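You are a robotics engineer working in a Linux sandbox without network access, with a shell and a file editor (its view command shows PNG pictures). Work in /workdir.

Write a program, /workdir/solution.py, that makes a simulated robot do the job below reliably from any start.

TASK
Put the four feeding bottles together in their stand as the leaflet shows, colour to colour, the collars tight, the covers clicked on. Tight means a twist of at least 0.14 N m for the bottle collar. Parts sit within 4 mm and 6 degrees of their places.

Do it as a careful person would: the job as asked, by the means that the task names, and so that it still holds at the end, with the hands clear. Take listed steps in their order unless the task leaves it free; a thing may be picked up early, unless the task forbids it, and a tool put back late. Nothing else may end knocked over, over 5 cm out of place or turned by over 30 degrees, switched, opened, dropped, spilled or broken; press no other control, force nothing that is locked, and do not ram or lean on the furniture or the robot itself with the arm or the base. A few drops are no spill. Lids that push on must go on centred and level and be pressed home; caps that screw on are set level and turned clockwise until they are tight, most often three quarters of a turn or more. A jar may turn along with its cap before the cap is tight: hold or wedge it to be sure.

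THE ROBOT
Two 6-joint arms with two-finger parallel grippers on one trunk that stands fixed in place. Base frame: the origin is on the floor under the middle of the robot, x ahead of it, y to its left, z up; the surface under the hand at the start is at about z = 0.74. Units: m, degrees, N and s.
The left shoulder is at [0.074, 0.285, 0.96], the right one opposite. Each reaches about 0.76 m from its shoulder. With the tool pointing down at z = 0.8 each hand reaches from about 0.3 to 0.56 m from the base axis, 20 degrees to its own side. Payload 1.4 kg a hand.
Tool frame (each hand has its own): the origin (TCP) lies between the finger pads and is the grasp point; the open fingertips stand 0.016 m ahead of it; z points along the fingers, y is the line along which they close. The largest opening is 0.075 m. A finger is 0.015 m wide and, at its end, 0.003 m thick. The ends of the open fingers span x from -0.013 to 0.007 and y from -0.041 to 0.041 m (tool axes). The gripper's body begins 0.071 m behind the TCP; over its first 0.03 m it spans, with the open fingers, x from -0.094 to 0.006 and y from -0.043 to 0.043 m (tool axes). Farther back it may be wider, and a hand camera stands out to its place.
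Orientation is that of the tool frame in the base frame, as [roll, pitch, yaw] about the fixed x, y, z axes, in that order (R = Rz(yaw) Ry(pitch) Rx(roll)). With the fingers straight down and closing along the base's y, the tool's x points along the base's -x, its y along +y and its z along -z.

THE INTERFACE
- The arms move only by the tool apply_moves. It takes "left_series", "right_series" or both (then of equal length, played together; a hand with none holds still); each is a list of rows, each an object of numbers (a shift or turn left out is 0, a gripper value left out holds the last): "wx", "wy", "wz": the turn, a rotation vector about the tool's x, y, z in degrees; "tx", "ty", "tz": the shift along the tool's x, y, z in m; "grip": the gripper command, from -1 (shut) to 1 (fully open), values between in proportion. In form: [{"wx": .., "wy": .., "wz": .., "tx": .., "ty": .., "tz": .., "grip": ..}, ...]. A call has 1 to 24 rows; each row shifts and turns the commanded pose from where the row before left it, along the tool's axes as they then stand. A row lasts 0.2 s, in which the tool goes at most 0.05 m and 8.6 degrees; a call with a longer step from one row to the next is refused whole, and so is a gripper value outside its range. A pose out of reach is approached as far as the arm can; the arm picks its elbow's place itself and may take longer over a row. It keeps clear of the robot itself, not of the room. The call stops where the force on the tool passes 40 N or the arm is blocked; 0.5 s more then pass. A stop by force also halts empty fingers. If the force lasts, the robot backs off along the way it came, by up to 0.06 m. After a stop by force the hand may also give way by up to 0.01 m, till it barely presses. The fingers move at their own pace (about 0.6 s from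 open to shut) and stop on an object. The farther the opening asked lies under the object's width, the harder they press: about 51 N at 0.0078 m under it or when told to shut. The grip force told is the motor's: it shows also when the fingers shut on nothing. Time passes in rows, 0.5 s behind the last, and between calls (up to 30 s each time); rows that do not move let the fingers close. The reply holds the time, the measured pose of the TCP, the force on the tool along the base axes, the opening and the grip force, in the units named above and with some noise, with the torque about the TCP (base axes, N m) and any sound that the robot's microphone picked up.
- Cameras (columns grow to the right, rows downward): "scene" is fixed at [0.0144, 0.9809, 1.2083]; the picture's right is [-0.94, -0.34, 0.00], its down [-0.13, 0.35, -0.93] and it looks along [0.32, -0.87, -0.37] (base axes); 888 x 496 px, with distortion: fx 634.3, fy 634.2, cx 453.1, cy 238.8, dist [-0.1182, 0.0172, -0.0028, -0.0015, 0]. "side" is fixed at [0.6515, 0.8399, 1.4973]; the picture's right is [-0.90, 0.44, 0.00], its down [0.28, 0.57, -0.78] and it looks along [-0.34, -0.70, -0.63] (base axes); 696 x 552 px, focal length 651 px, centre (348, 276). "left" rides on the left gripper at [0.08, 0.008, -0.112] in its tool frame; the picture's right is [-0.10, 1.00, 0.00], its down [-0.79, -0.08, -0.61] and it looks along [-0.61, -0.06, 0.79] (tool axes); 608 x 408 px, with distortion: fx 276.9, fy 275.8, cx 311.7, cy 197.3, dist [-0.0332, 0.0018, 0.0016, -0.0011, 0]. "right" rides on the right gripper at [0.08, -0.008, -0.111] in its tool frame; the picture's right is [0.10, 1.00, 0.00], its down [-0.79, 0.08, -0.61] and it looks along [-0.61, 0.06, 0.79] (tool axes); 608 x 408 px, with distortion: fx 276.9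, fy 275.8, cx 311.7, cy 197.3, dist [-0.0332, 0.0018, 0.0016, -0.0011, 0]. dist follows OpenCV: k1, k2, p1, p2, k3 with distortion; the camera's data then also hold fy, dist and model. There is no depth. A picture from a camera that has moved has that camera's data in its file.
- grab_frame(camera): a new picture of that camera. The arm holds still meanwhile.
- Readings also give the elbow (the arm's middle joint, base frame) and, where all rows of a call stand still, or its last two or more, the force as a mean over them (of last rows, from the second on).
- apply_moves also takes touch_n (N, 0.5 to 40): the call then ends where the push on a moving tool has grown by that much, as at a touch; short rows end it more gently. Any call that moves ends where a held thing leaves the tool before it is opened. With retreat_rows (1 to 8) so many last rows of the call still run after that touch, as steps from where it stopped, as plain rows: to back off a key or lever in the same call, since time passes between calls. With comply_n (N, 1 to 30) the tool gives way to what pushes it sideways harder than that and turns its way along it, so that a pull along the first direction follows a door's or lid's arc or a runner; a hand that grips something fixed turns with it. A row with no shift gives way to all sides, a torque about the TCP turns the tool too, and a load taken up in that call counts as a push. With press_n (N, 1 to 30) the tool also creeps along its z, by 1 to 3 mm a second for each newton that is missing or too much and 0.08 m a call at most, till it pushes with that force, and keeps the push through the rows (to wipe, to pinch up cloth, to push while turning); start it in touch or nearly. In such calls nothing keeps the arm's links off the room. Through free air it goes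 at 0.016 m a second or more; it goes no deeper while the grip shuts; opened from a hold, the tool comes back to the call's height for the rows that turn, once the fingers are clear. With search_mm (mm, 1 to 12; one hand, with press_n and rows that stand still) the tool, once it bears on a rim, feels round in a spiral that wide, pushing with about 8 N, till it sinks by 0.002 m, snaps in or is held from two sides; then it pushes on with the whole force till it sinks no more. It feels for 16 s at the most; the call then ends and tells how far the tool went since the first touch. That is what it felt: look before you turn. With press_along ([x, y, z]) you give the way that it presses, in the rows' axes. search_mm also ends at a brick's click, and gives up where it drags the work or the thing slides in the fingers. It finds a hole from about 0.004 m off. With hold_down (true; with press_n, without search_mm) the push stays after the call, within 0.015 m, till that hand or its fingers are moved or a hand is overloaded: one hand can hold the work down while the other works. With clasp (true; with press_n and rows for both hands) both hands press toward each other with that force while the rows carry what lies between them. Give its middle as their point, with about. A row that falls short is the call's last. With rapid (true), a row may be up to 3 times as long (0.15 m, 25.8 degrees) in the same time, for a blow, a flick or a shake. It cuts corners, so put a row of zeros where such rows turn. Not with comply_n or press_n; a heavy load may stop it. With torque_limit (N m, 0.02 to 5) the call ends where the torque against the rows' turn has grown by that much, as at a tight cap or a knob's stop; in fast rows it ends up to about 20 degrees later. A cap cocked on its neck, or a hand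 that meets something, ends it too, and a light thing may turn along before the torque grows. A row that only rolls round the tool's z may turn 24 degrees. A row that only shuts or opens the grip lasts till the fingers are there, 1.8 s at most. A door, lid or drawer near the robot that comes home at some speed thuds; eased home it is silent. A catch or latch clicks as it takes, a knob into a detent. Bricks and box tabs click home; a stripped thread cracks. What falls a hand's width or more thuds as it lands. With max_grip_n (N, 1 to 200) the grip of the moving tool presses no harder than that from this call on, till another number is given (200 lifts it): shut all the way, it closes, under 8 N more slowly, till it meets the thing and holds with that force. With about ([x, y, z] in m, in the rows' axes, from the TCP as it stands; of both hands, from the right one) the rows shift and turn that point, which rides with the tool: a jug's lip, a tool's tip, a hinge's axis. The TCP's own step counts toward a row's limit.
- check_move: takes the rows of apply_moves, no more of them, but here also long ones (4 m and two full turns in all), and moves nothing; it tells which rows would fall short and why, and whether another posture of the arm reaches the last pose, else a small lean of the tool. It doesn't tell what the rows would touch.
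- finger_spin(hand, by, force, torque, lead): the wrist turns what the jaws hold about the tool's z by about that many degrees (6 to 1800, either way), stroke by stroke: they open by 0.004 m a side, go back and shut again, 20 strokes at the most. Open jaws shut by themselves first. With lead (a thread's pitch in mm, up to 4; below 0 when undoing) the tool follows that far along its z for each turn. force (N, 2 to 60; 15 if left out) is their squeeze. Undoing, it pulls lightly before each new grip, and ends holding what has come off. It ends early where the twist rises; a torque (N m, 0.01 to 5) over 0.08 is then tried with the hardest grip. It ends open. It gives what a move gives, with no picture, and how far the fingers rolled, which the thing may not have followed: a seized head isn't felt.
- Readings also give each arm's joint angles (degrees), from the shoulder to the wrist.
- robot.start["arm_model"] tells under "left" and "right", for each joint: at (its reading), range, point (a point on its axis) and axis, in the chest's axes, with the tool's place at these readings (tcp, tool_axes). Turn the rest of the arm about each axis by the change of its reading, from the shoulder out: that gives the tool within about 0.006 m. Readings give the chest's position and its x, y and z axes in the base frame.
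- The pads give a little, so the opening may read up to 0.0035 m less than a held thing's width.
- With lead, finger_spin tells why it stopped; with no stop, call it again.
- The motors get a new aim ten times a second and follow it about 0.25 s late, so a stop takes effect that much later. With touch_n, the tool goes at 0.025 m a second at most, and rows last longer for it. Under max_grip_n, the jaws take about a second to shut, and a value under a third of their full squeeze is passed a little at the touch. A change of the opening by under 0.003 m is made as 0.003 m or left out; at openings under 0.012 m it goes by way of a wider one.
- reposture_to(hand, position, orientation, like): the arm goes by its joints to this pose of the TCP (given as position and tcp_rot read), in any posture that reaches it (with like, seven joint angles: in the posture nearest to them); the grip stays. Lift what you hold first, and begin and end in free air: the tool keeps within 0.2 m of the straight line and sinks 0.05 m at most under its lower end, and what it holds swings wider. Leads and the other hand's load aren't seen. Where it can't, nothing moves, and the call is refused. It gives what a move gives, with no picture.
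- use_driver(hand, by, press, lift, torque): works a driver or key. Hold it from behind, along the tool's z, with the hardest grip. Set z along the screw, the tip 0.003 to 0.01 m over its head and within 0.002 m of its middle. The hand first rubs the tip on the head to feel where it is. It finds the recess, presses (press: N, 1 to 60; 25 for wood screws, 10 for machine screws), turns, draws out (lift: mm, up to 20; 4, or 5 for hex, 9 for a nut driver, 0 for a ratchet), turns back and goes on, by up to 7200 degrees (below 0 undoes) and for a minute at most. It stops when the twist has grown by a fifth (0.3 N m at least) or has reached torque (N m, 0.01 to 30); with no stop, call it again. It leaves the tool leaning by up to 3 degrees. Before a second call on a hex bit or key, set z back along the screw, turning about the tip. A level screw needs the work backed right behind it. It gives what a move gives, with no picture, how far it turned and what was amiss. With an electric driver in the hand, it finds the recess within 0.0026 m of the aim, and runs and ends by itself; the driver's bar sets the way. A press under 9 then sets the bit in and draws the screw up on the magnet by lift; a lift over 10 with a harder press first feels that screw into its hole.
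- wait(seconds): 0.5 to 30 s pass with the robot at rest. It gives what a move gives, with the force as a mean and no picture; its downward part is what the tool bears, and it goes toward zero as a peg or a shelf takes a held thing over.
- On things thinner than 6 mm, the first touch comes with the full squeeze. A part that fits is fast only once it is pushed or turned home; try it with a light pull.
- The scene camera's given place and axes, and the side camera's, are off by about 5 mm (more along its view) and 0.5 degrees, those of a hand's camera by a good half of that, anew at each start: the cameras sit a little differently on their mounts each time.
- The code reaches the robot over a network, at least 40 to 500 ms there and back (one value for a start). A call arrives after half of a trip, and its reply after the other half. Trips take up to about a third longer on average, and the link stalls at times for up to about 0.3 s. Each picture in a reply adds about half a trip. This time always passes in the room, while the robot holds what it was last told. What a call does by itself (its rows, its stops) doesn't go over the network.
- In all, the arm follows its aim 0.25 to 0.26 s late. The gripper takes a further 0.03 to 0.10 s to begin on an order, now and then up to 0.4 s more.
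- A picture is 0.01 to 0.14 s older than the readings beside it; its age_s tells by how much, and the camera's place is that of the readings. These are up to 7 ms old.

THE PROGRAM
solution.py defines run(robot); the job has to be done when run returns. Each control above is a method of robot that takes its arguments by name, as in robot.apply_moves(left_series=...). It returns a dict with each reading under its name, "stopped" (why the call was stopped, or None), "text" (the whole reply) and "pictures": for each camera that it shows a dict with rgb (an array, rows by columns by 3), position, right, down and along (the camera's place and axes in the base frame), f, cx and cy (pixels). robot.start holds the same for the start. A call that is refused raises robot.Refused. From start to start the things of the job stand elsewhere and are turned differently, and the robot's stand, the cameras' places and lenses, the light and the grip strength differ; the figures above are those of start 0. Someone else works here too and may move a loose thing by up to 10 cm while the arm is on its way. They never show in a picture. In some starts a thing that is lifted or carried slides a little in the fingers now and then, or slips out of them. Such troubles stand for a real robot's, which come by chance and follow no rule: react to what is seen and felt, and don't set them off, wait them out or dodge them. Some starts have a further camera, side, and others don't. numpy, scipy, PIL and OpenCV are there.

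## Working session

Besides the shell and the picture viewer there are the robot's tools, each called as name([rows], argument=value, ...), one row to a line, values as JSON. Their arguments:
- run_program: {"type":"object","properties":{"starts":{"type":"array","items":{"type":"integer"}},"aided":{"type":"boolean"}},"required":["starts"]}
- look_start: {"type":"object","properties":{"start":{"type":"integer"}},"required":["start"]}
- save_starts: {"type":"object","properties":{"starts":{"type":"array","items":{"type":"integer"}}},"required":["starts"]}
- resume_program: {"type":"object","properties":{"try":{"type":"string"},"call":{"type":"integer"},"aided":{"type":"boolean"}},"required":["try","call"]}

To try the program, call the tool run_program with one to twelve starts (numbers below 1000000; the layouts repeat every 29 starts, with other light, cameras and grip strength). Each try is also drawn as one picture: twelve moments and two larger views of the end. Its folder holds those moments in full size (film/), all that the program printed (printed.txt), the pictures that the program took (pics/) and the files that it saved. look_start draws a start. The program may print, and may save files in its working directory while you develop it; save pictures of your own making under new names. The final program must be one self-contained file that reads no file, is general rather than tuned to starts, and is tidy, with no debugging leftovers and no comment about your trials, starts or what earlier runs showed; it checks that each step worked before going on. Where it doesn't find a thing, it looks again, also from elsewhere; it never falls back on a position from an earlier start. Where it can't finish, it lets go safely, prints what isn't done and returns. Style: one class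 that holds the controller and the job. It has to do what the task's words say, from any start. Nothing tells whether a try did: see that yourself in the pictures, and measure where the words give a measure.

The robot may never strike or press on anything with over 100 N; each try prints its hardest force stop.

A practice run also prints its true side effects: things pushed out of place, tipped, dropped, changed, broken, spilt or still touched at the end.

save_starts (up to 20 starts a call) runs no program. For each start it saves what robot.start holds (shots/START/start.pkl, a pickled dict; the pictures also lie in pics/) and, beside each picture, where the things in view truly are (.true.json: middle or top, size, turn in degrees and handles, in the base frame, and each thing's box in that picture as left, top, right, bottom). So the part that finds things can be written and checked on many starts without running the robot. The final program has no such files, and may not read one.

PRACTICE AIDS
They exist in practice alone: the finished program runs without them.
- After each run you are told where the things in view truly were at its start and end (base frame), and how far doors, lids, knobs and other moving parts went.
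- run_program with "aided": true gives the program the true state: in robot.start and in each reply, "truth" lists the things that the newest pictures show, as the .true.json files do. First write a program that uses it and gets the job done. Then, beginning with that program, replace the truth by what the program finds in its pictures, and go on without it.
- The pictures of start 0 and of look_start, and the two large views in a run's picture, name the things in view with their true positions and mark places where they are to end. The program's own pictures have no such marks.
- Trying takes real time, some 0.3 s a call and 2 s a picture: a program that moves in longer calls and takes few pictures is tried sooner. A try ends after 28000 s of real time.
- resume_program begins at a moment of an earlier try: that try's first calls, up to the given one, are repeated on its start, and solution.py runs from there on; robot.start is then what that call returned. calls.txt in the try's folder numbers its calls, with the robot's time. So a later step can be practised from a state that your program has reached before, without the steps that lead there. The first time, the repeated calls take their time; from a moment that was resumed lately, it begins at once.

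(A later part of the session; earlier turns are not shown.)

```bash
cd /workdir && cat src/i_job.py
```

```text
    # ------------------------------------------------------------ screwing and pressing

    def wedged(self, poses, ring, leans):
        """Poses that go along with a bottle as it is leant in its ring by these rotation vectors."""
        lift = 0.02 * np.sin(np.minimum(norm(leans), 7 * DEG))
        return shifted(swung(poses, self.stack(ring)[0].foot + 0.016 * UP, leans), np.multiply.outer(lift, UP))

    def bearing_costs(self, hand, poses, way, gap, point, force, skip=()):
        """The costs of poses in which a point of the tool is to push, as the wrist gives way to that."""
        give = np.abs(yielding(self.solve(hand, poses), point, force)[..., 3:]).max(-1) / DEG
        strain = (give / 7) ** 2 + np.select([give < 10, give < 12.5], [0, TIGHT_SPOT], np.inf)
        return self.costs(hand, poses, way, gap, skip) + strain

    def side_pushes(self, ring, size):
        """Level pushes of that size, each with a cost. They go more along the stand than across, not to tip it."""
        pose = self.stand()[0]
        inward = pose[:3, 1] * np.sign(pose[:3, 1] @ (pose[:3, 3] - ring.foot))
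        ways = [(0, 0), (180, 0.3), (45, 1), (-45, 1), (135, 1.2), (-135, 1.2)] if size else [(0, 0)]
        return [(size * turn(2, angle * DEG) @ inward, cost) for angle, cost in ways]

    def choose_stroke(self, collar, force, push, longest):
        """The best clockwise stroke round a collar, bearing down with that force or less and pushing it aside."""
        grip, best = GRIPS["collar"][0], Record(cost=np.inf)
        centre = self.seat(collar)[0] + grip.height * UP
        tilts = np.arange(-55, 56, 5) * DEG
        poses = poses_round(centre, UP, tilts, PINCH)
        for down, penalty in ((force, 0), (0.85 * force, 3), (0.7 * force, 6)):
            for hand in SIDE if best.cost > penalty + 5 else []:
                upright = self.bearing_costs(hand, poses, 0.04 * UP, 0.06, PINCH, -down * UP) + np.c_[tilts] ** 2
                for side, cost in self.side_pushes(collar.ring, push):
                    cost, lean = cost + upright + penalty, WEDGE * np.cross(UP, unit(side))
                    if push and cost.min() + 2.5 < best.cost:
                        cost += self.bearing_costs(hand, self.wedged(poses, collar.ring, lean), 0 * UP, grip.width,
                                                   PINCH, side - down * UP, self.stack(collar.ring)) / 2
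                    worst = cost
                    for steps in range(1, round(longest / SPINS[1]) + 1):
                        worst = np.maximum(worst, np.roll(cost, steps, 1))
                        total = worst.min() + 2.5 * longest / SPINS[steps]
                        if steps > 1 and total < best.cost:
                            pose = shifted(poses.reshape(-1, 4, 4)[worst.argmin()], -centre)
                            best = Record(cost=total, hand=hand, force=down, push=side, lean=lean, pose=pose,
                                          angle=SPINS[steps])
        if not np.isfinite(best.cost):
            raise RuntimeError("no hand can turn it")
        return best

    def turn_collar(self, collar, stroke, start):
        """Grips the collar, turns it through one stroke and lets go. It is tight if it stops the wrist twice."""
        hand, centre = stroke.hand, carry(start, PINCH[None])[0]

        def sweep(first, last, rows, **options):
            """Moves between two states: the angle turned, the share of the bottle's lean, and the push."""
            angle, share, force = np.linspace(first, last, rows + 1)[1:].T
            poses = self.wedged(swung(start, centre, -np.c_[angle] * UP), collar.ring, np.c_[share] * stroke.lean)
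            return self.bear(hand, poses, PINCH, force, np.c_[share] * stroke.push / stroke.force - UP, **options)

        self.set_gap(hand, 0, 40)
        if abs(self.gap(hand) - GRIPS["collar"][0].width) > 0.005:
            raise RuntimeError("the fingers have missed it")
        sweep((0, 0, 0), (0, 0, stroke.force), 5)
        wedge, angle, stops = stroke.lean.any(), 0.0, 0
        if wedge:
            sweep((0, 0, stroke.force), (0, 1, stroke.force), 6)
        while True:
            rows = int((stroke.angle - angle) / ((3.3 if wedge else 7) * DEG)) + 1
            stop = sweep((angle, 1, stroke.force), (stroke.angle, 1, stroke.force), rows, torque_limit=TIGHT_TORQUE)
            turned = (start[:3, :3] @ self.tool(hand)[:3, :3].T @ rotation(stroke.lean))[:2, 0]
            angle = (np.arctan2(turned[1], turned[0]) + 1) % (2 * np.pi) - 1
            stops += "torque" in str(stop)
            if stops == 2 or "torque" not in str(stop) or angle > stroke.angle - 5 * DEG:
                break
            sweep((angle, 1, 0), (angle, 1, stroke.force), 5)
        force = 0 if stop else stroke.force
        if wedge:
            sweep((angle, 1, force), (angle, 0, force), 4)
        sweep((angle, 0, force), (angle, 0, 0), 4 if force else 1)
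        self.set_gap(hand, 0.06)
        back = np.linspace(angle, 0, 2 + int(abs(angle) / (7.5 * DEG)))
        self.go(hand, self.solve(hand, swung(start, centre, -np.c_[back] * UP)))
        return stops == 2

    def screw(self, collar, stroke, angle):
        """Turns a collar stroke by stroke till it is tight, by that angle at most. Returns whether it is tight."""
        hand, stack = stroke.hand, self.stack(collar.ring)

        def start(height=0.0):
            return shifted(stroke.pose, self.seat(collar)[0] + (GRIPS["collar"][0].height - 0.002 + height) * UP)

        self.park(other_hand(hand))
        self.set_gap(hand, 0.06)
        if norm(self.miss(hand, start())[0]) > 0.005 or self.miss(hand, start())[1] > 3 * DEG:
            self.travel(hand, self.solve(hand, start(0.04)))
            self.look(hand)
            self.settle(hand, start(0.03), 0.002)
            self.glide(hand, start(0.002), 0.012)
        tight = False
        while angle > 0 and not tight:
            self.settle(hand, start(), 0.0015)
            tight, angle = self.turn_collar(collar, stroke, start()), angle - stroke.angle
            self.unsettle(collar.ring, 1 + stroke.lean.any())
            self.doubt([collar], [0, 0, 0.0015], 0.01)
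            self.look(hand)
        self.rise(hand, 0.04)
        return tight

    def tighten(self, collar):
        """Runs the collar down with the bottle pushed on the stand, then wedges the bottle in its ring to finish."""
        self.screw(collar, self.choose_stroke(collar, 11, 0, 210 * DEG), 560 * DEG)
        if not any(self.screw(collar, self.choose_stroke(collar, 15, push, 70 * DEG), 200 * DEG) for push in (4, 5.5)):
            raise RuntimeError("it does not come tight")
        bottle = self.stack(collar.ring)[0]
        self.tie(collar, bottle, TIGHT_SEAT, [0.0005, 0.0005, 0.003], 0.04)
        self.verify(collar, fresh=True)
        if (collar.foot - bottle.foot)[2] > TIGHT_SEAT + 0.0025:
            raise RuntimeError("it has not gone down its thread")

    def click(self, cover):
        """Presses a cover home with the shut fingertips."""
        bottle = self.stack(cover.ring)[0]

        def top():
            return bottle.foot + (HANDLING["cover"].seat + PROFILES["cover"][-1, 1]) * bottle.axis

        tilts, choices = np.arange(-55, 56, 2.5) * DEG, []
        for hand in SIDE:
            for slant in (0, 0.07, 0.14):  # a push that slants outwards spares the wrist of a stretched arm
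                out = slant * unit((top() - arm_base(hand)) * [1, 1, 0])
                poses = poses_round(-0.045 * out, UP, tilts, FINGERTIP)
                cost = self.bearing_costs(hand, shifted(poses, top()), 0.04 * UP, 0, FINGERTIP, 20 * (out - UP), [cover])
                cost += 1.5 * np.c_[tilts] ** 2 + 6 * slant + self.random.uniform(0, cover.setbacks // 2)
                choices.append((cost.min(), hand, out - UP, poses.reshape(-1, 4, 4)[cost.argmin()]))
        cost, hand, way, pose = min(choices, key=lambda choice: choice[0])
        if not np.isfinite(cost):
            raise RuntimeError("no hand can press it")
        self.park(other_hand(hand))
        self.set_gap(hand, 0, 20)
        self.travel(hand, self.solve(hand, shifted(pose, top() + 0.04 * UP)))
        self.look(hand)
        self.settle(hand, shifted(pose, top() + 0.008 * UP), 0.0015)
        self.glide(hand, shifted(pose, top()), 0.004)
        force = 0
        while "snap" not in self.heard and force < 32:
            force += 8
            if self.bear(hand, shifted(pose, top()), FINGERTIP, np.linspace(force - 8, force, 5)[1:], way):
                force = 0
                break
        cover.done = "snap" in self.heard
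        self.bear(hand, shifted(pose, top()), FINGERTIP, np.linspace(force, 0, 6)[1:], way)
        self.rise(hand, 0.04)
        self.set_gap(hand, 0.06)
        self.unsettle(cover.ring)
        if "snap" not in self.heard:
            self.verify(cover, fresh=True)
            raise RuntimeError("it has not clicked")
        self.look(hand)

    # ------------------------------------------------------------ the job

    def seat(self, part):
        """Where a part's foot and axis belong."""
        if part.kind == "bottle":
            return part.ring.foot + PLATE * UP, UP
        bottle = self.stack(part.ring)[0]
        return bottle.foot + HANDLING[part.kind].seat * bottle.axis, bottle.axis.copy()

    def off_seat(self, part):
        """How far a part is from its seat, and by what angle."""
        foot, axis = self.seat(part)
        return norm(part.foot - foot + HANDLING[part.kind].rim * (part.axis - axis)), angle_between(part.axis, axis)

    @staticmethod
    def apart(part, point):
        """How far a part's axis passes from a point, seen from above."""
        return norm((part.foot + np.linspace(0, PROFILES[part.kind][-1, 1], 7)[:, None] * part.axis - point)[:, :2]).min()

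    def unsettle(self, ring, scale=1):
        """Allows for what a touch may have done to a bottle in its ring, and to the stand."""
        self.doubt([*filter(self.in_stand, self.parts)], scale * np.array([0.0005, 0.0005, 0]), [0, 0, 0.004 * scale], ring.foot)
        if self.stack(ring):
            self.doubt(self.stack(ring), [0.001, 0.001, 0], 0.003)

    def verify(self, part, fresh=False):
        """Makes sure that a fitted part shows on its seat. If not, it and those above it count as loose."""
        how = HANDLING[part.kind]
        for tried in range(4):
            if fresh or tried:
                self.inspect(part.foot + GRIPS[part.kind][0].height * part.axis, 0.2)
            shift, angle = self.off_seat(part)
            seen = (part.match > 0.45 or tried > 1 and part.filled > 0.75) and part.share > 0.15
            if seen and shift < 0.005 and angle < 8 * DEG:
                return
            self.doubt([part], 0.002 * tried, 0.08 * tried, part.foot + how.rim * part.axis)
        for other in self.stack(part.ring):
            if other.index[0] >= part.index[0]:
                other.fitted = other.done = False
        part.lost = not seen
        raise RuntimeError(f"the {part.kind} does not sit in its place")

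    def make_way(self, others):
        """Takes the first of these parts that a hand can get at to a free spot. Returns whether there was one."""
        for other in others:
            plan = self.plan(other, aside=True)
            if np.isfinite(plan.cost):
                self.pick(other, plan)
                self.lay_down(other, plan.spot)
                return True
        return False

    def bring(self, part):
        """Takes a part to its seat, or a step nearer to it. Returns whether it is there."""
        shift, angle = self.off_seat(part)
        if shift > 0.004 or angle > 7 * DEG:
            loose = [other for other in self.parts[4:] if other is not part and not (other.lost or other.fitted)]
            if self.make_way(other for other in loose if self.apart(other, part.ring.foot) < 0.03 or (
                    part.kind == "bottle" != other.kind and not part.setbacks // 3 and self.walled_in(other))):
                return False
            plan = self.plan(part)
            if plan.cost > TIGHT_SPOT and self.make_way(
                    other for other in loose if self.in_the_way(other, part, plan.cost)):
                return False
            if not np.isfinite(plan.cost):
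                raise RuntimeError("no hand can get it to its place")
            part.failed.append(plan)  # unless it works
            self.pick(part, plan)
            if plan.spot:
                self.lay_down(part, plan.spot)
                part.failed.pop()
                return False
            self.put(part, lambda: self.seat(part), HANDLING[part.kind].pauses)
            self.unsettle(part.ring)
            if part.kind == "bottle":
                self.tie(part, part.ring, PLATE, [0.0015, 0.0015, 0.0003], 0.012)
            else:
                self.tie(part, self.stack(part.ring)[0], HANDLING[part.kind].seat, 0.0015,
                         0.015 if part.kind == "cover" else 0.035)
            part.fitted = True
            self.rise(plan.hand, 0.045)
            self.look(plan.hand)
        part.fitted = True
        self.verify(part)
        return True

    def advance(self, part):
        """Does the next thing that a part needs."""
        self.heard = ""
        for other in self.parts[4:]:
            if other.setbacks < MOST_SETBACKS and not self.search(other):
                other.setbacks += 3
        if part.lost or not self.find_stand():
            raise RuntimeError("it, or the stand, is nowhere to be seen")
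        if not part.fitted and not self.bring(part):
            part.setbacks += 0.5
            return
        if part.kind == "collar":
            self.verify(self.stack(part.ring)[2])
            self.tighten(part)
        elif part.kind == "cover":
            self.click(part)
        part.done = True

    def next_part(self):
        """Of the parts whose turn it is by the leaflet, the one in hand or else the one that is easiest to take."""
        for level, kind in enumerate(HANDLING):
            due = [part for part in self.parts if part.kind == kind and not part.done and part.setbacks < MOST_SETBACKS
                   and sum(below.done for below in self.stack(part.ring)) == level]
            due = [part for part in due if part.setbacks // 3 == min(other.setbacks for other in due) // 3]
            if len(due) > 1:
                return min(due, key=lambda part: 0 if part.setbacks or part.fitted or part.lost else min(
                    self.grasps(hand, part, GRIPS[kind][0])[1].min() for hand in SIDE))
            if due:
                return due[0]
        return None

    def share_out(self):
        """Gives each part its ring: by colour, and the vents and teats in their order from right to left."""
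        for kind in HANDLING:
            parts, rings = [part for part in self.parts if part.kind == kind], self.rings
            if parts[0].paint == parts[1].paint:
                parts, rings = (sorted(things, key=lambda thing: thing.foot[1]) for things in (parts, rings))
            for part, ring in zip(parts, rings):
                part.ring = ring

    def work(self):
        while self.knocks < MOST_KNOCKS and (part := self.next_part()):
            try:
                self.advance(part)
            except (RuntimeError, self.robot.Refused) as trouble:
                print(f"The {part.kind} for the {part.ring.paint} ring: {trouble}.")
                part.setbacks += 1
                self.recover()

    def finish(self):
        """Lets go of everything, takes the hands clear, and tells what is not done."""
        for hand in SIDE:
            try:
                self.let_go(hand)
                self.park(hand)
            except (RuntimeError, self.robot.Refused) as trouble:
                print(f"The {hand} hand is not parked: {trouble}.")
        left = [f"a {part.paint} {part.kind}" for part in self.parts[4:] if not part.done]
        print("Not done: " + ", ".join(left) + "." if left else "All four bottles are put together.")

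    def run(self):
        try:
            self.survey()
            self.share_out()
            self.work()
        except (RuntimeError, self.robot.Refused) as trouble:
            print(f"Stopped: {trouble}.")
        self.finish()


def run(robot):
    BottleJob(robot).run()
```

```bash
cd /workdir && cat src/a_head.py src/h_handle.py
```

```text
"""Puts four feeding bottles together in their stand.

Every part is a turned shape. The hand cameras find the parts by colour and outline, and one Kalman
filter keeps their poses together with the errors of the arms' readings. Each part is then picked
up, measured in the fingers, fitted and checked, in the order of the leaflet.
"""
from types import SimpleNamespace as Record

import cv2
import numpy as np
from scipy.spatial.transform import Rotation

DEG = np.pi / 180
UP = np.array([0.0, 0.0, 1.0])
TABLE = 0.74

# The robot. Joint angles are counted so that both arms have the same equations.
SIDE = {"left": 1, "right": -1}
LINKS = np.array([0.264, 0.2522, 0.0741])
SHOULDER_OFFSET = 0.02
ELBOW_STRAIGHT = 13.76 * DEG
WRIST_TO_TCP = np.array([0.0443, 0.0, 0.166])
JOINT_LOW = np.array([-125, -80, 26, -86, -80, -117]) * DEG
JOINT_HIGH = np.array([125, 110, 165, 87, 80, 117]) * DEG
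JOINT_STIFFNESS = np.array([80, 80, 80, 10, 10, 10])  # N m per radian
JOINT_LAG = np.array([0.14, 0.33, 0.33, 0.28, 0.19, 0.18]) * DEG  # how far friction holds a joint behind its aim
JOINT_GIVE = np.array([0, 0.05, 0.1, 0.5, 1.5, 0]) * DEG  # per N m of the arm's own weight
FULL_GAP = 0.075
PINCH = np.array([0.002, 0.0, 0.009])  # the middle of the fingers' ends
FINGERTIP = np.array([0.002, 0.0, 0.016])
# Cuts through a finger: z, least x, greatest x and thickness, in the tool frame.
FINGER = np.array([[15, -3, 7.5, 2], [8, -7, 7.5, 3], [0, -13, 7.5, 3.5], [-14, -25, 8, 6.5],
                   [-28, -35, 8, 13], [-47, -50, 8, 22], [-62, -92, 8, 23]]) / 1000
# Balls (x, y, z, radius) that fill the gripper's body, the wrist and the camera.
HAND = np.array([[x, y, -85, 17] for x in (-79, -56, -32, -9) for y in (-28, 0, 28)]
                + [[-44, 0, -120, 36], [-44, 0, -160, 36], [5, 0, -140, 14],
                   [30, 0, -135, 12], [55, 0, -130, 12], [85, 0, -118, 23]]) / 1000
# Balls that fill the arm: the shares of shoulder, elbow, forearm's end and wrist in their centres, how far they
# stand out along the axis of the wrist's motor, and their radii.
ARM = np.array([[0, 1, 0, 0, 0, 0.045], [0, 0.67, 0.33, 0, 0, 0.045], [0, 0.33, 0.67, 0, 0, 0.045],
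                [0, 0, 1, 0, 0, 0.045], [0, 0, 0.4, 0.6, 0, 0.045], [0, 0, 0, 1, 0.045, 0.035],
                [0, 0, 0, 1, 0.073, 0.037], [0, 0, 0.4, 0.6, 0.068, 0.033]])

# An arm's share of the filter's state, with the spread expected of each entry.
BASE_SHIFT, BASE_TURN, OFFSET, DRIFT = slice(0, 3), slice(3, 6), slice(6, 12), slice(12, 18)
GIVE, MOUNT_SHIFT, MOUNT_TURN = slice(18, 20), slice(20, 23), slice(23, 26)
ARM_SPREAD = np.r_[0.012, 0.005, 0.006, np.array([0.4, 0.8, 0.4, 0.4, 0.6, 0.7, 3.5, 3, 3]) * DEG,
                   np.array([0.05, 0.05, 0.07, 0.12, 0.12, 0.1]) * DEG, 0.3, 0.3,
                   0.003, 0.003, 0.004, np.full(3, 0.3 * DEG)]
ARM_SIZE = len(ARM_SPREAD)

# The parts: profiles (radius, height) in mm, and the circles that show on them.
COLOURS = ("pink", "blue", "yellow", "green")
PROFILES = {kind: np.array([(0, points[0][1])] + points + [(0, points[-1][1])]) / 1000 for kind, points in {
    "ring": [(30.6, 6.5), (31.1, 35.7)],
    "bottle": [(20.4, 0), (25.1, 4.5), (25.3, 39.4), (25.3, 93.5), (17.5, 109), (18.5, 113.2),
               (17.9, 122.8), (17.3, 123.6)],
    "vent": [(4.4, 0), (4.6, 63), (13.4, 75.3), (13.5, 88.8), (17.1, 89.2), (17.3, 91.4),
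             (11.3, 91.8), (7.2, 97.5)],
    "teat": [(16.7, 0), (17.4, 2.1), (14.6, 2.6), (13.6, 14.4), (11.6, 18.9), (10, 21.5), (6.4, 27),
             (5.2, 37.5), (2.4, 40)],
    "collar": [(23.8, 0), (24.1, 10.3), (22.5, 13.9), (20, 21.1)],
    "cover": [(24.7, 0), (24.6, 23.6), (21.6, 37.5), (17, 49.1), (13.7, 50.9)],
}.items()}
RIM, HOLE, LABEL_FOOT, LABEL_TOP = range(4)
LABEL = (0.0394, 0.0935)
CIRCLES = {"collar": [(0.0138, 0.021, HOLE)],
           "bottle": [(0.0253, LABEL[0], LABEL_FOOT), (0.0253, LABEL[1], LABEL_TOP)]}
# Hue from and to, saturation from and to, least chroma, least brightness. Two paints look deeper in the shade.
PAINTS = [("pink", 305, 350, 0.22, 2, 22, 0), ("blue", 204, 235, 0.52, 2, 22, 0),
          ("green", 100, 156, 0.33, 2, 20, 0),
          ("yellow", 29, 68, 0.33, 2, 48, 0), ("yellow", 33, 60, 0.66, 2, 21, 0),
          ("pale blue", 186, 221, 0.11, 0.56, 14, 65), ("pale blue", 183, 209, 0.35, 2, 13, 25)]
PAINTED_MIDDLE = {"ring": 0.022, "bottle": 0.066, "vent": 0.064, "teat": 0.014, "collar": 0.01, "cover": 0.025}
# How far a part's axis leans from upright when it rests on the table; first the usual way, then on its side.
RESTING_TILTS = {"ring": [0], "bottle": [0, 90], "vent": [82], "teat": [0, 109], "collar": [0, 90, 180],
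                 "cover": [0, 92, 180]}
# Cylinders (radius, from height, to height) that enclose each part.
HULLS = {kind: np.array(cylinders) / 1000 for kind, cylinders in {
    "ring": [(31, 0, 36)], "bottle": [(25.3, 0, 102), (20, 102, 124)],
    "vent": [(4.6, 0, 66), (13.5, 68, 97), (17.3, 89, 92)], "teat": [(17.4, 0, 3), (14.5, 3, 20), (8, 20, 40)],
    "collar": [(24, 0, 21)], "cover": [(24.7, 0, 30), (22.5, 30, 51)], "post": [(10, 0, 45)]}.items()}
# Grips: where along the axis, the width there, the opening to come with, and by how much the fingers stop short
# to reach farther. Parts are fitted with the first grip; the others are for moving them out of awkward places.
GRIPS = {kind: [Record(**dict(zip(("height", "width", "opening", "short"), np.divide(grip, 1000)))) for grip in grips]
         for kind, grips in {
    "bottle": [(83, 50, 68, 0), (55, 50, 60, 0), (117, 36, 48, 0)],
    "vent": [(90, 34, 47, 0), (80, 27, 38, 0), (80, 27, 38, 7), (58, 9, 22, 0), (36, 9, 22, 0)],
    "teat": [(15, 28, 46, 0), (32, 11, 24, 0), (32, 11, 24, 5)],
    "collar": [(11, 48, 64, 0), (11, 48, 56, 0), (10, 47, 58, 7), (9, 46, 58, 13)],
    "cover": [(20, 49, 66, 0), (38, 43, 53, 0), (42, 40, 52, 6), (44, 38, 50, 9)]}.items()}
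# How each part is handled, in the leaflet's order: the grip force, the best angle between its axis and the tool,
# the heights to pause at over its seat, the push to set it down with, the height from which it may be let go,
# the seat's height over the bottle's foot, and where along its axis the part rests on the seat.
HANDLING = {kind: Record(**dict(zip("force lean pauses press proud seat rim".split(), row))) for kind, row in {
    "bottle": (30, 15, (0.05, 0.035), 1.5, 0.008, 0.0, 0.0),
    "vent": (20, 65, (0.105, 0.04), 0, 0.018, 0.034, 0.089),
    "teat": (6, 15, (0.035, 0.015), 0, 0.0085, 0.126, 0.0),
    "collar": (25, 10, (0.062, 0.03), 4.5, 0.008, 0.1145, 0.0),
    "cover": (10, 10, (0.06, 0.03), 3, 0.008, 0.122, 0.0)}.items()}
# Shifts in the hand's level axes to try in turn when a part catches on a rim.
NUDGES = np.array([[0, 0, 0], [0, 0, 0], [2, 0, 0], [-2, 0, 0], [0, 2, 0], [0, -2, 0]]) / 1000
SQUASH = {"teat": 0.2, "cover": 0.055}  # how much narrower these get in the fingers
TIGHT_SEAT = 0.111
TIGHT_TORQUE = 0.25
WEDGE = 9 * DEG
MOST_SETBACKS = 9
MOST_KNOCKS = 6
LEANS = np.r_[-180:180:5, 42.5:70:5] * DEG
SPINS = np.arange(0, 360, 10) * DEG
STANDOFF = 0.065

# The left hand's views of the table, mirrored for the right: x and y looked at, azimuth, tilt, distance.
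SURVEY = [(0.42, 0.05, -70, 5, 0.39), (0.40, -0.10, -75, 20, 0.42), (0.26, 0.12, -90, 0, 0.38),
          (0.40, 0.30, -90, 0, 0.39), (0.56, 0.15, -25, 25, 0.42), (0.62, 0.10, -30, 42, 0.48),
          (0.58, 0.42, 10, 22, 0.42), (0.34, 0.42, 25, 0, 0.39), (0.40, 0.58, 85, 15, 0.42),
          (0.40, 0.36, 90, 5, 0.39), (0.36, 0.22, 55, 2, 0.37), (0.33, -0.02, -95, 32, 0.42)]
# The fixtures: half the length and half the depth of their footprints.
STAND, RACK, LEAFLET = (0.18, 0.044), (0.118, 0.028), (0.21, 0.03)
PLATE = 0.008
DETOUR = 1.5
RESTING_COST = 0.8
TIGHT_SPOT = 20  # the cost of a pose in which the hand may brush something

    # ------------------------------------------------------------ handling

    def pick(self, part, plan):
        """Takes a part up as planned, following it with the camera on the way in."""
        hand, pose, how, planned = plan.hand, plan.pose, HANDLING[part.kind], self.where(part)
        self.park(other_hand(hand))
        self.set_gap(hand, plan.grip.opening)
        way = way_out(pose, plan.grip)
        self.travel(hand, self.solve(hand, shifted(pose, STANDOFF * way)))
        for short, within in ((0.025, 0.003), (0.0, 0.0015)):
            self.doubt([part], [0.002, 0.002, 0], [0, 0, 0.03])
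            self.look(hand)
            part.lost |= part.share > 0.4 and part.match < 0.4
            goal = aligned(pose, *planned, *self.where(part))
            if part.lost or norm((goal - pose)[:3, 3]) > 0.008 or angle_between(planned[1], part.axis) > 10 * DEG:
                raise RuntimeError("it is not where it was")
            self.glide(hand, shifted(goal, (short + 0.003) * way), 0.012)
            self.settle(hand, shifted(goal, short * way), within)
        self.set_gap(hand, 0, how.force)
        if not 0.5 * plan.grip.width < self.gap(hand) < plan.grip.opening - 0.003:
            part.lost = True
            raise RuntimeError("the fingers have missed it")
        tool = self.tool(hand)
        at_stand = from_box(part.foot, *self.stand()) < 0.02 or part.foot[2] > TABLE + 0.03
        foot, axis = ([1, 0, 1] * (vector @ tool[:3, :3]) for vector in (part.foot - tool[:3, 3], part.axis))
        part.hand, part.grip, self.arms[hand].held = hand, plan.grip, part
        self.set_part(part, foot, axis, [0.001, 0.001, 0.001], 0.01)
        self.rise(hand, how.pauses[0] if at_stand else 0.03)
        self.check_hold(part)

    def check_hold(self, part, strict=True, swing=0):
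        """Measures how a part lies in the fingers, where it may have swung so many degrees. Returns its slide."""
        if self.gap(part.hand) < 0.003:
            raise RuntimeError("it has slipped out of the fingers")
        foot, axis = part.foot.copy(), part.axis.copy()
        self.doubt([part], [0.001, 0.0002, 0.001], [0.003, 0.01 + swing / 500, 0.003], PINCH)
        view = self.look(part.hand)
        if part.match < 0.75:
            self.find_in_fingers(view, part, swing)
        if part.match < 0.35:
            self.find_in_fingers(view, part, 32)
        if strict and part.match < 0.25 and part.filled < 0.6 and part.share > 0.15:
            raise RuntimeError("it does not show in the fingers")
        return max(norm(part.foot - foot), 0.05 * angle_between(part.axis, axis))

    def placing(self, part, foot, axis, drop):
        """The best tool pose in which to bring the held part down on a place; None if there is none."""
        poses = swung(aligned(self.tool(part.hand), *self.where(part), foot, axis), foot, np.c_[SPINS] * axis)
        cost = self.costs(part.hand, poses, drop * UP, part.grip.opening)
        return poses[cost.argmin()] if np.isfinite(cost.min()) else None

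    def put(self, part, place, pauses, strict=True):
        """Sets the held part down where place() says, and lets go. It is checked at two heights on the way."""
        hand, how, (high, low), nudge = part.hand, HANDLING[part.kind], pauses, NUDGES[0]

        def above(height):
            aside = turn(2, np.arctan2(-pose[0, 1], pose[1, 1])) @ nudge
            return shifted(aligned(pose, *self.where(part, pose), *place()), height * UP + aside)

        for _ in range(4):
            pose = self.placing(part, *place(), high)
            if pose is None:
                raise RuntimeError("the hand cannot put it there")
            self.travel(hand, self.solve(hand, above(high)))
            slide = self.check_hold(part, strict, 16 * (part.kind == "vent"))  # its long tube swings easily
            if strict and self.stand_lost:
                raise RuntimeError("the stand is not where it was")
            if slide < 0.005:
                break
        self.settle(hand, above(high), 0.002, part.foot)
        for tried, nudge in enumerate(NUDGES):
            self.glide(hand, above(low + 0.002), 0.015)
            self.check_hold(part, strict and part.kind != "vent", 8 * bool(tried))
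            self.settle(hand, above(low), 0.0012, part.foot)
            self.glide(hand, above(0.6 * low), 0.008)
            if self.feel_down(part, above, how.press * strict) < how.proud or not strict:
                break
            self.ease(hand)
        else:
            raise RuntimeError("it does not go down on its place")
        if part.kind == "teat":  # it goes over the vent's knob only as it gets round again
            self.set_gap(hand, self.gap(hand) + 0.0065, how.force)
            self.bear(hand, above(-0.002), part.foot, [0])
        elif part.kind == "collar" and abs(place()[1][2]) < 0.1:  # on its side, it topples unless it is quite flat
            self.set_gap(hand, 0, 1.5)
            self.bear(hand, above(-0.006), part.foot, [1, 2])
        else:
            self.ease(hand)
        self.let_go(hand)

    def feel_down(self, part, above, press):
        """Lowers the held part till it stays put under that push. Returns how high over its place it is."""
        def height():
            return -self.miss(part.hand, above(0), part.foot)[0][2]

        force, floor = 0, 0.003 if part.kind == "teat" else -0.003
        for _ in range(14):
            before = height()
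            self.bear(part.hand, above(max(before - 0.005, floor - 0.003)), part.foot, [force])
            if self.gap(part.hand) < 0.003:
                raise RuntimeError("it has slipped out of the fingers")
            stuck, caught = before - height() < 0.0018, height() > HANDLING[part.kind].proud
            if height() < floor or stuck and force >= (min(press, 1.5) if caught else press):
                break
            force = force + 1.5 if stuck else max(force - 1.5, 0)
        return height()

    def let_go(self, hand):
        """Opens the fingers; a part that they held is taken to be where it was then."""
        part = self.arms[hand].held
        if part:
            self.set_part(part, *self.where(part), 0.004, 0.1)
            part.hand = self.arms[hand].held = None
        self.set_gap(hand, part.grip.opening if part else self.gap(hand) + 0.014)

    def lay_down(self, part, planned=None):
        """Sets the held part down on the table, at the planned spot or at one that the hand can get to."""
        hand, near = part.hand, self.where(part)[0]
        spots = [spot for tilt in RESTING_TILTS[part.kind] for spot in self.free_spots(part, near, tilt)]
        for spot in [planned] * bool(planned) + spots:
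            if self.placing(part, *spot, 0.03) is not None:
                self.put(part, lambda: spot, (0.03, 0.012), strict=False)
                lying = abs(spot[1][2]) < 0.9
                self.set_part(part, *spot, [0.004, 0.004, 0.0003], np.array([0.005, 0.005, 0.1]) * lying)
                self.rise(hand, 0.05)
                self.look(hand)
                part.lost |= lying and part.match < 0.6
                return
        raise RuntimeError("there is no room to set it down")

    def free_hand(self, hand):
        """After a setback: opens the fingers, lifts the hand clear, and lays down what it still holds."""
        part = self.arms[hand].held
        self.call("wait", seconds=0.5)
        if part and self.gap(hand) < 0.003:
            self.let_go(hand)
            part.known, part.lost, part.foot[2] = False, True, TABLE
        elif not part and self.reply[hand + "_gripper_force"] > 2:
            self.let_go(hand)
        if self.tool(hand)[2, 3] < TABLE + 0.22:
            self.rise(hand, HANDLING[part.kind].pauses[0] if self.arms[hand].held else 0.05)
        if self.arms[hand].held:
            self.check_hold(part, False, 16)
            self.lay_down(part)

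    def recover(self):
        for hand, arm in self.arms.items():
            for _ in range(3):
                try:
                    self.free_hand(hand)
                    break
                except (RuntimeError, self.robot.Refused) as trouble:
                    print(f"The {hand} hand is not free yet: {trouble}.")
            if arm.held:
                arm.held.lost = True
                self.let_go(hand)
```

```bash
cd /workdir && cat src/e_move.py; cat lib/dev.py
```

```text
    # ------------------------------------------------------------ keeping clear

    def balls(self, hand, q, gap, load=None):
        """Balls (x, y, z, radius) that fill the arm, the hand and a held part, for each set of joint angles."""
        points, tool = true_arm(hand, self.arms[hand].state, q)
        local = [HAND]
        for z, near, far, thick in FINGER:
            radius = thick / 2
            for x in np.linspace(near + radius, far - radius, 3 if z > -0.05 else 4):
                local.append([[x, side * (gap / 2 + radius), z, radius] for side in (1, -1)])
        if load:
            for radius, low, high in HULLS[load.kind]:
                heights = np.linspace(low, high, 2 + int((high - low) / max(radius, 0.012)))
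                heights = np.clip(heights, min(low + radius * 0.6, high), max(high - radius * 0.6, low))
                local.append([[*(load.foot + height * load.axis), radius * 1.1] for height in heights])
        local = np.concatenate(local)
        links = ARM[:, :4] @ points - ARM[:, 4:5] * wrist_axis(tool, q)[..., None, :]
        return np.concatenate([carry(tool, local[:, :3]), links], -2), np.r_[local[:, 3], ARM[:, 5]]

    def clearance(self, hand, q, other_q, gap, load=None, skip=()):
        """The least distance of the arm from the other arm and everything else, for each set of joint angles."""
        centres, radii = self.balls(hand, q, gap, load)
        low, high = centres.min((0, 1)) - 0.12, centres.max((0, 1)) + 0.12
        room = centres[..., 2] - TABLE + 0.003  # the table's height is known better than the rest
        things = [(part.kind, part.foot, part.axis) for part in self.parts
                  if part.known and not part.hand and not any(part is other for other in skip)]
        for kind, foot, axis in things + self.posts:
            if (low - 0.06 < foot).all() and (foot < high + 0.06).all():
                near = norm(centres - foot) < 0.2
                offsets = centres[near] - foot
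                along = offsets @ axis
                out = norm(offsets - along[:, None] * axis)
                for radius, start, end in HULLS[kind]:
                    beyond = np.stack([out - radius, np.maximum(start - along, along - end)], -1)
                    room[near] = np.minimum(room[near], outside_by(beyond))
        for box in self.fixtures():
            room = np.minimum(room, from_box(centres, *box))
        others, sizes = self.balls(other_hand(hand), other_q, FULL_GAP)
        for centre, size in zip(others, sizes):
            if size > 0.01 and (low < centre).all() and (centre < high).all():
                room = np.minimum(room, norm(centres - centre) - size - 0.01)
        return np.minimum((room - radii).min(-1), self.room_from_body(hand, q, gap))

    def room_from_body(self, hand, q, gap):
        """How far the camera and the fingertips keep from the robot's body as the robot reckons, by its readings."""
        ends = carry(forward(q)[1], np.array([HAND[-1, :3], *(FINGERTIP + np.outer([-0.5, 0.5], [0, gap, 0]))]))
        trunk = from_box(ends + arm_base(hand), *self.boxes["robot"]) - [HAND[-1, 3], 0, 0]
        return np.minimum(trunk.min(-1) + 0.008, norm(ends[..., 0, :]) - 0.105)

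    def headroom(self, hand, q):
        """How far the arm and its load keep above any loose part, wherever that may have been put."""
        centres, radii = self.balls(hand, q, self.gap(hand), self.arms[hand].held)
        bottles = any(part.kind == "bottle" and not part.fitted and not part.hand for part in self.parts)
        return (centres[..., 2] - radii).min(-1) - TABLE - (0.135 if bottles else 0.065)

    def costs(self, hand, poses, ways, gap, skip=()):
        """How awkward each pose is, with the straight way out of it; infinite where it can't be used."""
        cost = np.full(poses.shape[:-2], np.inf)
        rough = inverse(shifted(poses, -arm_base(hand)))
        usable = ((rough > JOINT_LOW - 5 * DEG) & (rough < JOINT_HIGH + 5 * DEG)).all(-1) & (poses[..., 2, 2] < 0.2)
        ways = np.broadcast_to(ways, cost.shape + (3,))[usable]
        path = shifted(poses[usable][:, None], np.array([[0], [0.2], [0.55], [1]]) * ways[:, None])
        if len(path):
            q = self.solve(hand, path)
            margin = np.minimum(q - JOINT_LOW, JOINT_HIGH - q).min(1)
            each = 2 * np.exp(-margin / (6 * DEG)).sum(1) + 0.3 * np.abs(q[:, 0, 4])
            each += 4 * np.exp(-margin[:, 2] / (7 * DEG))  # a straight elbow leaves no reach for corrections
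            each[margin.min(1) < 1.5 * DEG] = np.inf
            for k, weight in enumerate((1.0, 0.7, 0.7, 0.7)):
                left = np.isfinite(each)
                if left.any():
                    room = self.clearance(hand, q[left, k], parked(other_hand(hand)), gap, skip=skip)
                    each[left] += weight * (3 * np.exp(-room / 0.004) + 0.5 * np.exp(-room / 0.015))
                    each[left] += np.select([room > 0.002, room > -0.003], [0, TIGHT_SPOT], np.inf)
            cost[usable] = each
        return cost

    def route(self, hand, goal):
        """Joint angles to pass on a free way to the goal."""
        start, given = self.joints(hand), (self.joints(other_hand(hand)), self.gap(hand), self.arms[hand].held)
        ends = self.clearance(hand, np.array([start, goal]), *given)

        def safety(path):
            """The share of the wanted margin that a path keeps; near its ends less margin is wanted."""
            q = np.concatenate([np.linspace(a, b, 2 + int(np.abs(b - a).max() / (2.5 * DEG)))
                                for a, b in zip(path, path[1:])])
            tcp, room = forward(q)[1][:, :3, 3], self.clearance(hand, q, *given)
            away = norm(tcp - tcp[[0, -1], None])
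            shares = (room + 0.003 - np.minimum(ends, 0.01)[:, None]) / (0.3 * away + 1e-6)
            aside = norm((tcp - tcp[[0, -1], None])[..., :2]).min(0)
            low = (self.headroom(hand, q) < 0) & (aside > 0.08)
            return min(np.maximum(shares.max(0), room / 0.03).min(), 1 - 0.4 * low.any())

        def raised(q, rise):
            pose = forward(q)[1]
            pose = shifted(pose, rise * (UP - 0.4 * heading(q[0])))
            return np.clip(inverse(pose), JOINT_LOW, JOINT_HIGH)

        paths = [[start, raised(start, up), raised(goal, down), goal]
                 for up in (0, 0.05, 0.1, 0.16, 0.22) for down in (0, 0.05, 0.1, 0.16, 0.22)]
        for _ in range(150):
            path = paths[self.random.integers(25)]
            via = raised((start + goal) / 2 + self.random.normal(0, 15 * DEG, 6), self.random.uniform(0, 0.25))
            paths.append(path[:2] + [via] + path[2:])
        best, safest = 0.15, None
        for tried, path in enumerate(sorted(paths, key=lambda path: norm(np.diff(path, axis=0)).sum())):
            share = safety(path)
            if share > best:
                best, safest = share, path
            if best >= 1 - tried / 150:
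                break
        if safest is None:
            raise RuntimeError(f"the {hand} arm has no free way")
        return safest

    # ------------------------------------------------------------ moving

    def call(self, name, **arguments):
        self.reply = getattr(self.robot, name)(**arguments)
        self.heard += str(self.reply.get("heard") or "")
        return self.reply["stopped"] or ("it is out of reach" if "out of reach" in self.reply["text"] else None)

    def play(self, hand, path, leads=None, **options):
        """Moves through joint readings, aiming ahead by friction's lag and by the leads that a push needs.

        Returns why the robot stopped early, if it did.
        """
        arm = self.arms[hand]
        aims = [arm.aim]
        for q, lead in zip(path, np.zeros(len(path)) if leads is None else leads):
            full = np.sign(q - arm.q) * JOINT_LAG
            arm.q, arm.lag = q, full + (arm.lag - full) * np.exp(-np.abs(q - arm.q) / (0.2 * DEG))
            aims.extend(steps_between(aims[-1], forward(q + arm.lag + lead)[1], 0.049, 8.5 * DEG))
        arm.aim, steps = aims[-1], np.linalg.inv(aims[:-1]) @ aims[1:]
        rows = [dict(zip(("tx", "ty", "tz", "wx", "wy", "wz"), row.tolist()))
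                for row in np.c_[steps[:, :3, 3], rotation_vector(steps[:, :3, :3]) / DEG]]
        if norm(steps[-1, :3, 3]) > 0.012:
            rows.append({"tx": 0.0})  # time for the arm to catch up
        for first in range(0, len(rows), 24):
            if stopped := self.call("apply_moves", **{hand + "_series": rows[first:first + 24]}, **options):
                break
        if stopped or leads is None:  # most of a miss is put down to friction, the rest to the aim
            lag = np.clip(arm.lag + 0.75 * (arm.q - self.joints(hand)), -1.5 * JOINT_LAG, 1.5 * JOINT_LAG)
            arm.q, arm.lag = self.joints(hand), lag * (not stopped)
            arm.aim = forward(arm.q + arm.lag)[1]
        return stopped

    def go(self, hand, path):
        if stopped := self.play(hand, path) or "leant" in self.reply["text"] and "it is blocked":
            self.knocks += "force" in stopped or "blocked" in stopped
            raise RuntimeError(f"the {hand} arm was stopped: {stopped}")
        if norm((forward(path[-1])[1] - read_pose(self.reply, hand))[:3, 3]) > 0.035:
            raise RuntimeError(f"the {hand} arm has not arrived")

    def glide(self, hand, pose, step=0.025):
        """Moves straight to a true pose."""
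        start, end = forward(np.array([self.arms[hand].q, self.solve(hand, pose)]))[1]
        self.go(hand, np.clip(inverse(steps_between(start, end, step, 6 * DEG)), JOINT_LOW + DEG, JOINT_HIGH - DEG))

    def rise(self, hand, height):
        self.glide(hand, shifted(self.tool(hand), height * UP))

    def bear(self, hand, poses, point, forces, way=-UP, **options):
        """Moves through true poses while a point of the tool pushes that way with these forces."""
        q = self.solve(hand, np.broadcast_to(poses, (len(forces), 4, 4)))
        return self.play(hand, q, yielding(q, point, np.c_[forces] * way), **options)

    def ease(self, hand):
        """Takes the push off a hand without moving it."""
        self.arms[hand].q, self.arms[hand].lag = self.joints(hand), np.zeros(6)
        self.play(hand, [self.joints(hand)])

    def miss(self, hand, pose, point=PINCH):
        """How far a point of the tool is from where that pose has it, and by what angle the tool is off."""
        tool = self.tool(hand)
        return (pose - tool)[:3] @ np.r_[point, 1], norm(rotation_vector(pose[:3, :3] @ tool[:3, :3].T))

    def settle(self, hand, pose, within=0.001, point=PINCH):
        """Repeats a straight move till the soft joints have got there, and backs off if something holds them up."""
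        shifts = []
        for _ in range(7):
            shift, angle = self.miss(hand, pose, point)
            if norm(shift) < within and angle < 0.5 * DEG + 5 * within:
                break
            if norm(shift) * sum(shift @ old > 0.6 * old @ old for old in shifts[-2:]) > 0.009:
                self.glide(hand, shifted(self.tool(hand), -2 * shift))
                raise RuntimeError(f"the {hand} hand does not get to its place")
            swinging = len(shifts) > 1 and shift @ shifts[-1] < -0.5 * shifts[-1] @ shifts[-1]
            shifts.append(shift)
            self.glide(hand, between(self.tool(hand), pose, 0.5 if swinging else 1))

    def travel(self, hand, q):
        """Goes to these joint angles by a free way."""
        corners, path = self.route(hand, q), []
        for start, goal in zip(corners, corners[1:]):
            fine = np.linspace(start, goal, 200)
            poses = forward(fine)[1]
            steps = np.linalg.inv(poses[:-1]) @ poses[1:]
            rows = np.cumsum(np.maximum(norm(steps[:, :3, 3]) / 0.042,
                                        norm(rotation_vector(steps[:, :3, :3])) / (7.5 * DEG)))
            if rows[-1] > 0.01:
                count = int(rows[-1]) + 1
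                path.extend(fine[1:][np.searchsorted(rows, np.arange(1, count + 1) / count * rows[-1] - 1e-9)])
        if path:
            self.go(hand, path)

    def set_gap(self, hand, gap, force=200):
        grip = float(np.clip(2 * gap / FULL_GAP - 1, -1, 1))
        self.call("apply_moves", **{hand + "_series": [{"grip": grip}]}, max_grip_n=force)

    def park(self, hand):
        if norm(parked(hand) - self.joints(hand)) > 10 * DEG:
            self.travel(hand, parked(hand))
from devtools import *
import time,traceback,re
class Wrap:
    def __init__(s,robot,n=0): s.r=robot;s.start=robot.start;s.n=n;s.f=open('log.txt','a');s.truth=None;s.t=0
    def log(s,*a): print(*a,file=s.f,flush=True)
    def __getattr__(s,name):
        if name=='Refused': return s.r.Refused
        def f(**k):
            r=getattr(s.r,name)(**k);s.n+=1
            if r.get('truth'): s.truth=r['truth']
            if 'time_s' in r:
                s.t=r['time_s'];hs=[h for h in SIDE if h+'_series' in k or k.get('hand')==h] or list(SIDE)
                o=' '.join('%s=%s'%(a,len(b) if a.endswith('series') else np.round(b,4) if not isinstance(b,str) else b) for a,b in k.items())
                s.log('  #%d %.1f %s'%(s.n,s.t,o if name=='apply_moves' else name+' '+o),*['%s %s F%s T%s g%.1f/%.0f'%(r[h+'_position'],r[h+'_tcp_rot'],r[h+'_force'],r[h+'_torque'],r[h+'_finger_gap']*1e3,r[h+'_gripper_force']) for h in hs],
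                   *[l for l in r['text'].split('\n') if not re.match('time_s|left_|right_|chest|truth|.*joints allow',l)],*([a+'='+str(b) for a,b in r.items() if not re.match('time_s|left_|right_|chest|truth|text|pictures|stopped|.*joints allow',a)]))
            return r
        return f
class Dev(BottleJob):
    keep=2;cap=3000;EXTRA=('surveyed','work_area','heard','eyes','stand_lost','knocks')
    def __init__(s,robot):
        super().__init__(Wrap(robot));s.npic=0;s.log=s.robot.log;os.makedirs('d',exist_ok=True);s.tag=''
    def open_view(s,hand,pic):
        if s.keep: pickle.dump(dict(cam=hand,tag=s.tag,pic=pic,r={k:v for k,v in s.reply.items() if k not in('pictures','text','truth')},job=s.pack() if s.keep>1 else None),open('d/%03d.pkl'%s.npic,'wb'))
        return super().open_view(hand,pic)
    def look(s,hand):
        was=[p.lost for p in s.parts];v=super().look(hand);cv2.imwrite('d/%03d.jpg'%s.npic,overlay(s,v,2)[:620],[1,85])
        s.log('  look %d #%d %s'%(s.npic,s.robot.n,hand),' '.join('%s%s%d'%(p.kind[:3],p.paint[0],p.match*100) for p in s.parts if p.known and p.shown>=8),*['%s:%s%s'%('LOST' if p.lost else 'FOUND',s.nm(p),np.round(p.foot*1e3)) for p,w in zip(s.parts,was) if w!=p.lost and s.surveyed]);s.npic+=1;s.tell();return v
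    watch=None
    def tell(s):
        if s.watch is None or not s.robot.truth: return
        s.log('  TRUTH',*['%s %s yaw %.0f tilt %.0f;'%(KN[t['name']],np.round(np.array(t['centre'])*1e3),t['yaw'],t['tilt']) for t in s.robot.truth if t['name']=='bottle stand' or KN.get(t['name']) in('bottle','collar') and norm((t['centre']-s.watch.foot)[:2])<.04])
    def tighten(s,p):
        s.watch=p.ring
        try: super().tighten(p)
        finally: s.watch=None
    def nm(s,p): return p.kind+str((p.index[0]-2*ARM_SIZE)//6%4)+p.paint[0]
    def advance(s,p):
        if s.robot.t>s.cap: raise SystemError('cap')
        s.nstep=getattr(s,'nstep',0)+1;s.save('%d'%s.robot.n);s.log('STEP',s.nm(p),'ring',p.ring.paint,'setbacks',p.setbacks,'t %.0f cpu %.0f'%(s.robot.t,time.process_time()),p.foot*1e3,p.axis)
        try: super().advance(p)
        except Exception as e: s.log('TROUBLE',s.nm(p),repr(e),[f.name for f in traceback.extract_tb(e.__traceback__)][2:]);raise
    def plan(s,p,aside=False):
        t=time.process_time();r=super().plan(p,aside);s.log(' PLAN %.1f'%r.cost,*([s.nm(p),r.hand,'h%.0f'%(r.grip.height*1e3),'z',r.pose[:3,2],'lean %.0f'%(angle_between(-r.pose[:3,2],p.axis)/DEG),r.spot] if np.isfinite(r.cost) else []),'cpu %.1f'%(time.process_time()-t));return r
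    def check_hold(s,p,*A,**K):
        s.old=p.foot.copy(),p.axis.copy()
        try: return super().check_hold(p,*A,**K)
        finally: s.log(' HOLD',s.nm(p),p.foot*1e3,p.axis*100,'m%.2f s%.2f g%.1f'%(p.match,p.share,s.gap(p.hand)*1e3),s.err(p),*(['SLID',d*1e3,'%.0f'%a] if ((a:=angle_between(p.axis,s.old[1])/DEG)>4)|(norm(d:=p.foot-s.old[0]+p.grip.height*(p.axis-s.old[1]))>.0025) else []))
    def true_of(s,p):
        f,a=s.where(p);m=f+a*PROFILES[p.kind][-1,1]/2;c=[t for t in s.robot.truth or [] if KN.get(t['name'])==p.kind and norm(t['centre']-m)<.03]
        return (np.array(c[0]['centre'])-m,c[0]['tilt'],np.arccos(a[2])/DEG) if c else None
    def err(s,p):
        a=s.true_of(p)
        if not a: return ''
        o='TILT %.0f/%.0f'%a[1:]
        for q in (s.stack(p.ring) if p.ring else [])[::-1]:
            if b:=s.true_of(q): return o+' ERR %s %s'%(q.kind,((a[0]-b[0])*1e3).round(1))
        return o
    def go(s,h,path):
        try: super().go(h,path)
        finally:
            if (d:=norm((forward(path[-1])[1]-read_pose(s.reply,h))[:3,3]))>.015: s.log('  GOMISS %.0f'%(d*1e3))
    def feel_down(s,p,above,press):
        r=super().feel_down(p,above,press);s.log(' DOWN',s.nm(p),'%.1f'%(r*1e3),s.miss(p.hand,above(0),p.foot)[0]*1e3);return r
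    def find_stand(s):
        if s.stand_lost: s.log(' STANDLOST')
        return super().find_stand()
    def let_go(s,h):
        p=s.arms[h].held
        if p and p.ring: f,a=s.where(p);s.log(' LETGO',s.nm(p),(f-s.seat(p)[0])*1e3 if p.kind=='bottle' or s.stack(p.ring) else f*1e3,a*100)
        super().let_go(h)
    def verify(s,p,fresh=False):
        try: super().verify(p,fresh)
        finally: s.log(' VERIFY',s.nm(p),(p.foot+HANDLING[p.kind].rim*(p.axis-s.seat(p)[1])-s.seat(p)[0])*1e3,p.axis*100,'m%.2f s%.2f f%.2f'%(p.match,p.share,p.filled),s.err(p)[:12])
    def choose_stroke(s,*a):
        r=super().choose_stroke(*a);s.log(' STROKE',r.hand,'cost %.1f angle %.0f'%(r.cost,r.angle/DEG),'z',r.pose[:3,2],'lean',r.lean/DEG);return r
    def film(s,tag,cams=('side',)):
        for c in cams:
            if c in s.robot.start['pictures'] or 1:
                try: r=s.robot.grab_frame(camera=c)
                except Exception: continue
                cv2.imwrite('d/%s_%s.jpg'%(tag,c),np.asarray(r['pictures'][c]['rgb'])[...,::-1])
    def pack(s):
        ix=lambda p:None if p is None else [q is p for q in s.parts].index(True)
        enc=lambda v:('part',ix(v)) if any(v is q for q in s.parts) else v
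        return dict(state=s.state.copy(),cov=s.cov.astype(np.float32),parts=[{k:enc(v) for k,v in vars(p).items() if k not in('foot','axis')} for p in s.parts],
            arms={h:{k:enc(v) for k,v in vars(a).items() if k!='state'} for h,a in s.arms.items()},posts=s.posts,boxes=s.boxes,n=s.robot.n,npic=s.npic,
            extra={k:getattr(s,k) for k in getattr(s,'EXTRA',()) if hasattr(s,k)})
    def unpack(s,d):
        dec=lambda v:s.parts[v[1]] if isinstance(v,tuple) and v and isinstance(v[0],str) and v[0]=='part' else v
        s.state[:]=d['state'];s.cov=d['cov'].astype(float);s.posts=d['posts'];s.boxes=d['boxes'];s.robot.n=d['n'];s.npic=d['npic']
        for p,v in zip(s.parts,d['parts']): vars(p).update({k:dec(x) for k,x in v.items()})
        for h,v in d['arms'].items(): vars(s.arms[h]).update({k:dec(x) for k,x in v.items()})
        for p in s.parts: p.failed=list(p.failed)
        vars(s).update(d['extra']);s.random=d.get('rng',s.random)
    def save(s,name):
        d=s.pack();d['cov']=s.cov.copy();d['rng']=s.random;pickle.dump(d,open('ck_%s.pkl'%name,'wb'));s.log('CHECKPOINT',name,s.robot.n)
    def get(s,kind,paint=None,near=None):
        c=[p for p in s.parts if p.kind==kind and p.known and paint in(None,p.paint)]
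        return c[0] if near is None else min(c,key=lambda p:norm((p.foot+p.axis*PROFILES[kind][-1,1]/2)[:2]-near))
def guarded(J,f):
    try: f()
    except BaseException:
        J.log(traceback.format_exc());J.save('crash');raise
def startno(): return int(re.search(r'start(\d+)',os.getcwd()).group(1))
def resumed(robot,path):
    import copy
    st=pickle.load(open('/workdir/shots/%d/start.pkl'%(startno()%29),'rb'));real=robot.start
    class R:
        start=st;Refused=robot.Refused
        def __getattr__(s,n): return getattr(robot,n)
    J=Dev(R());J.unpack(pickle.load(open(path,'rb')));J.reply=real
    if 'time_s' not in real: J.call('wait',seconds=0.5)
    if not all('aim' in a for a in pickle.load(open(path,'rb'))['arms'].values()):
        for h in SIDE: J.arms[h].aim=read_pose(J.reply,h)
    if not all('lag' in a for a in pickle.load(open(path,'rb'))['arms'].values()):
        for h in SIDE: J.arms[h].q=inverse(J.arms[h].aim)
    return J
```

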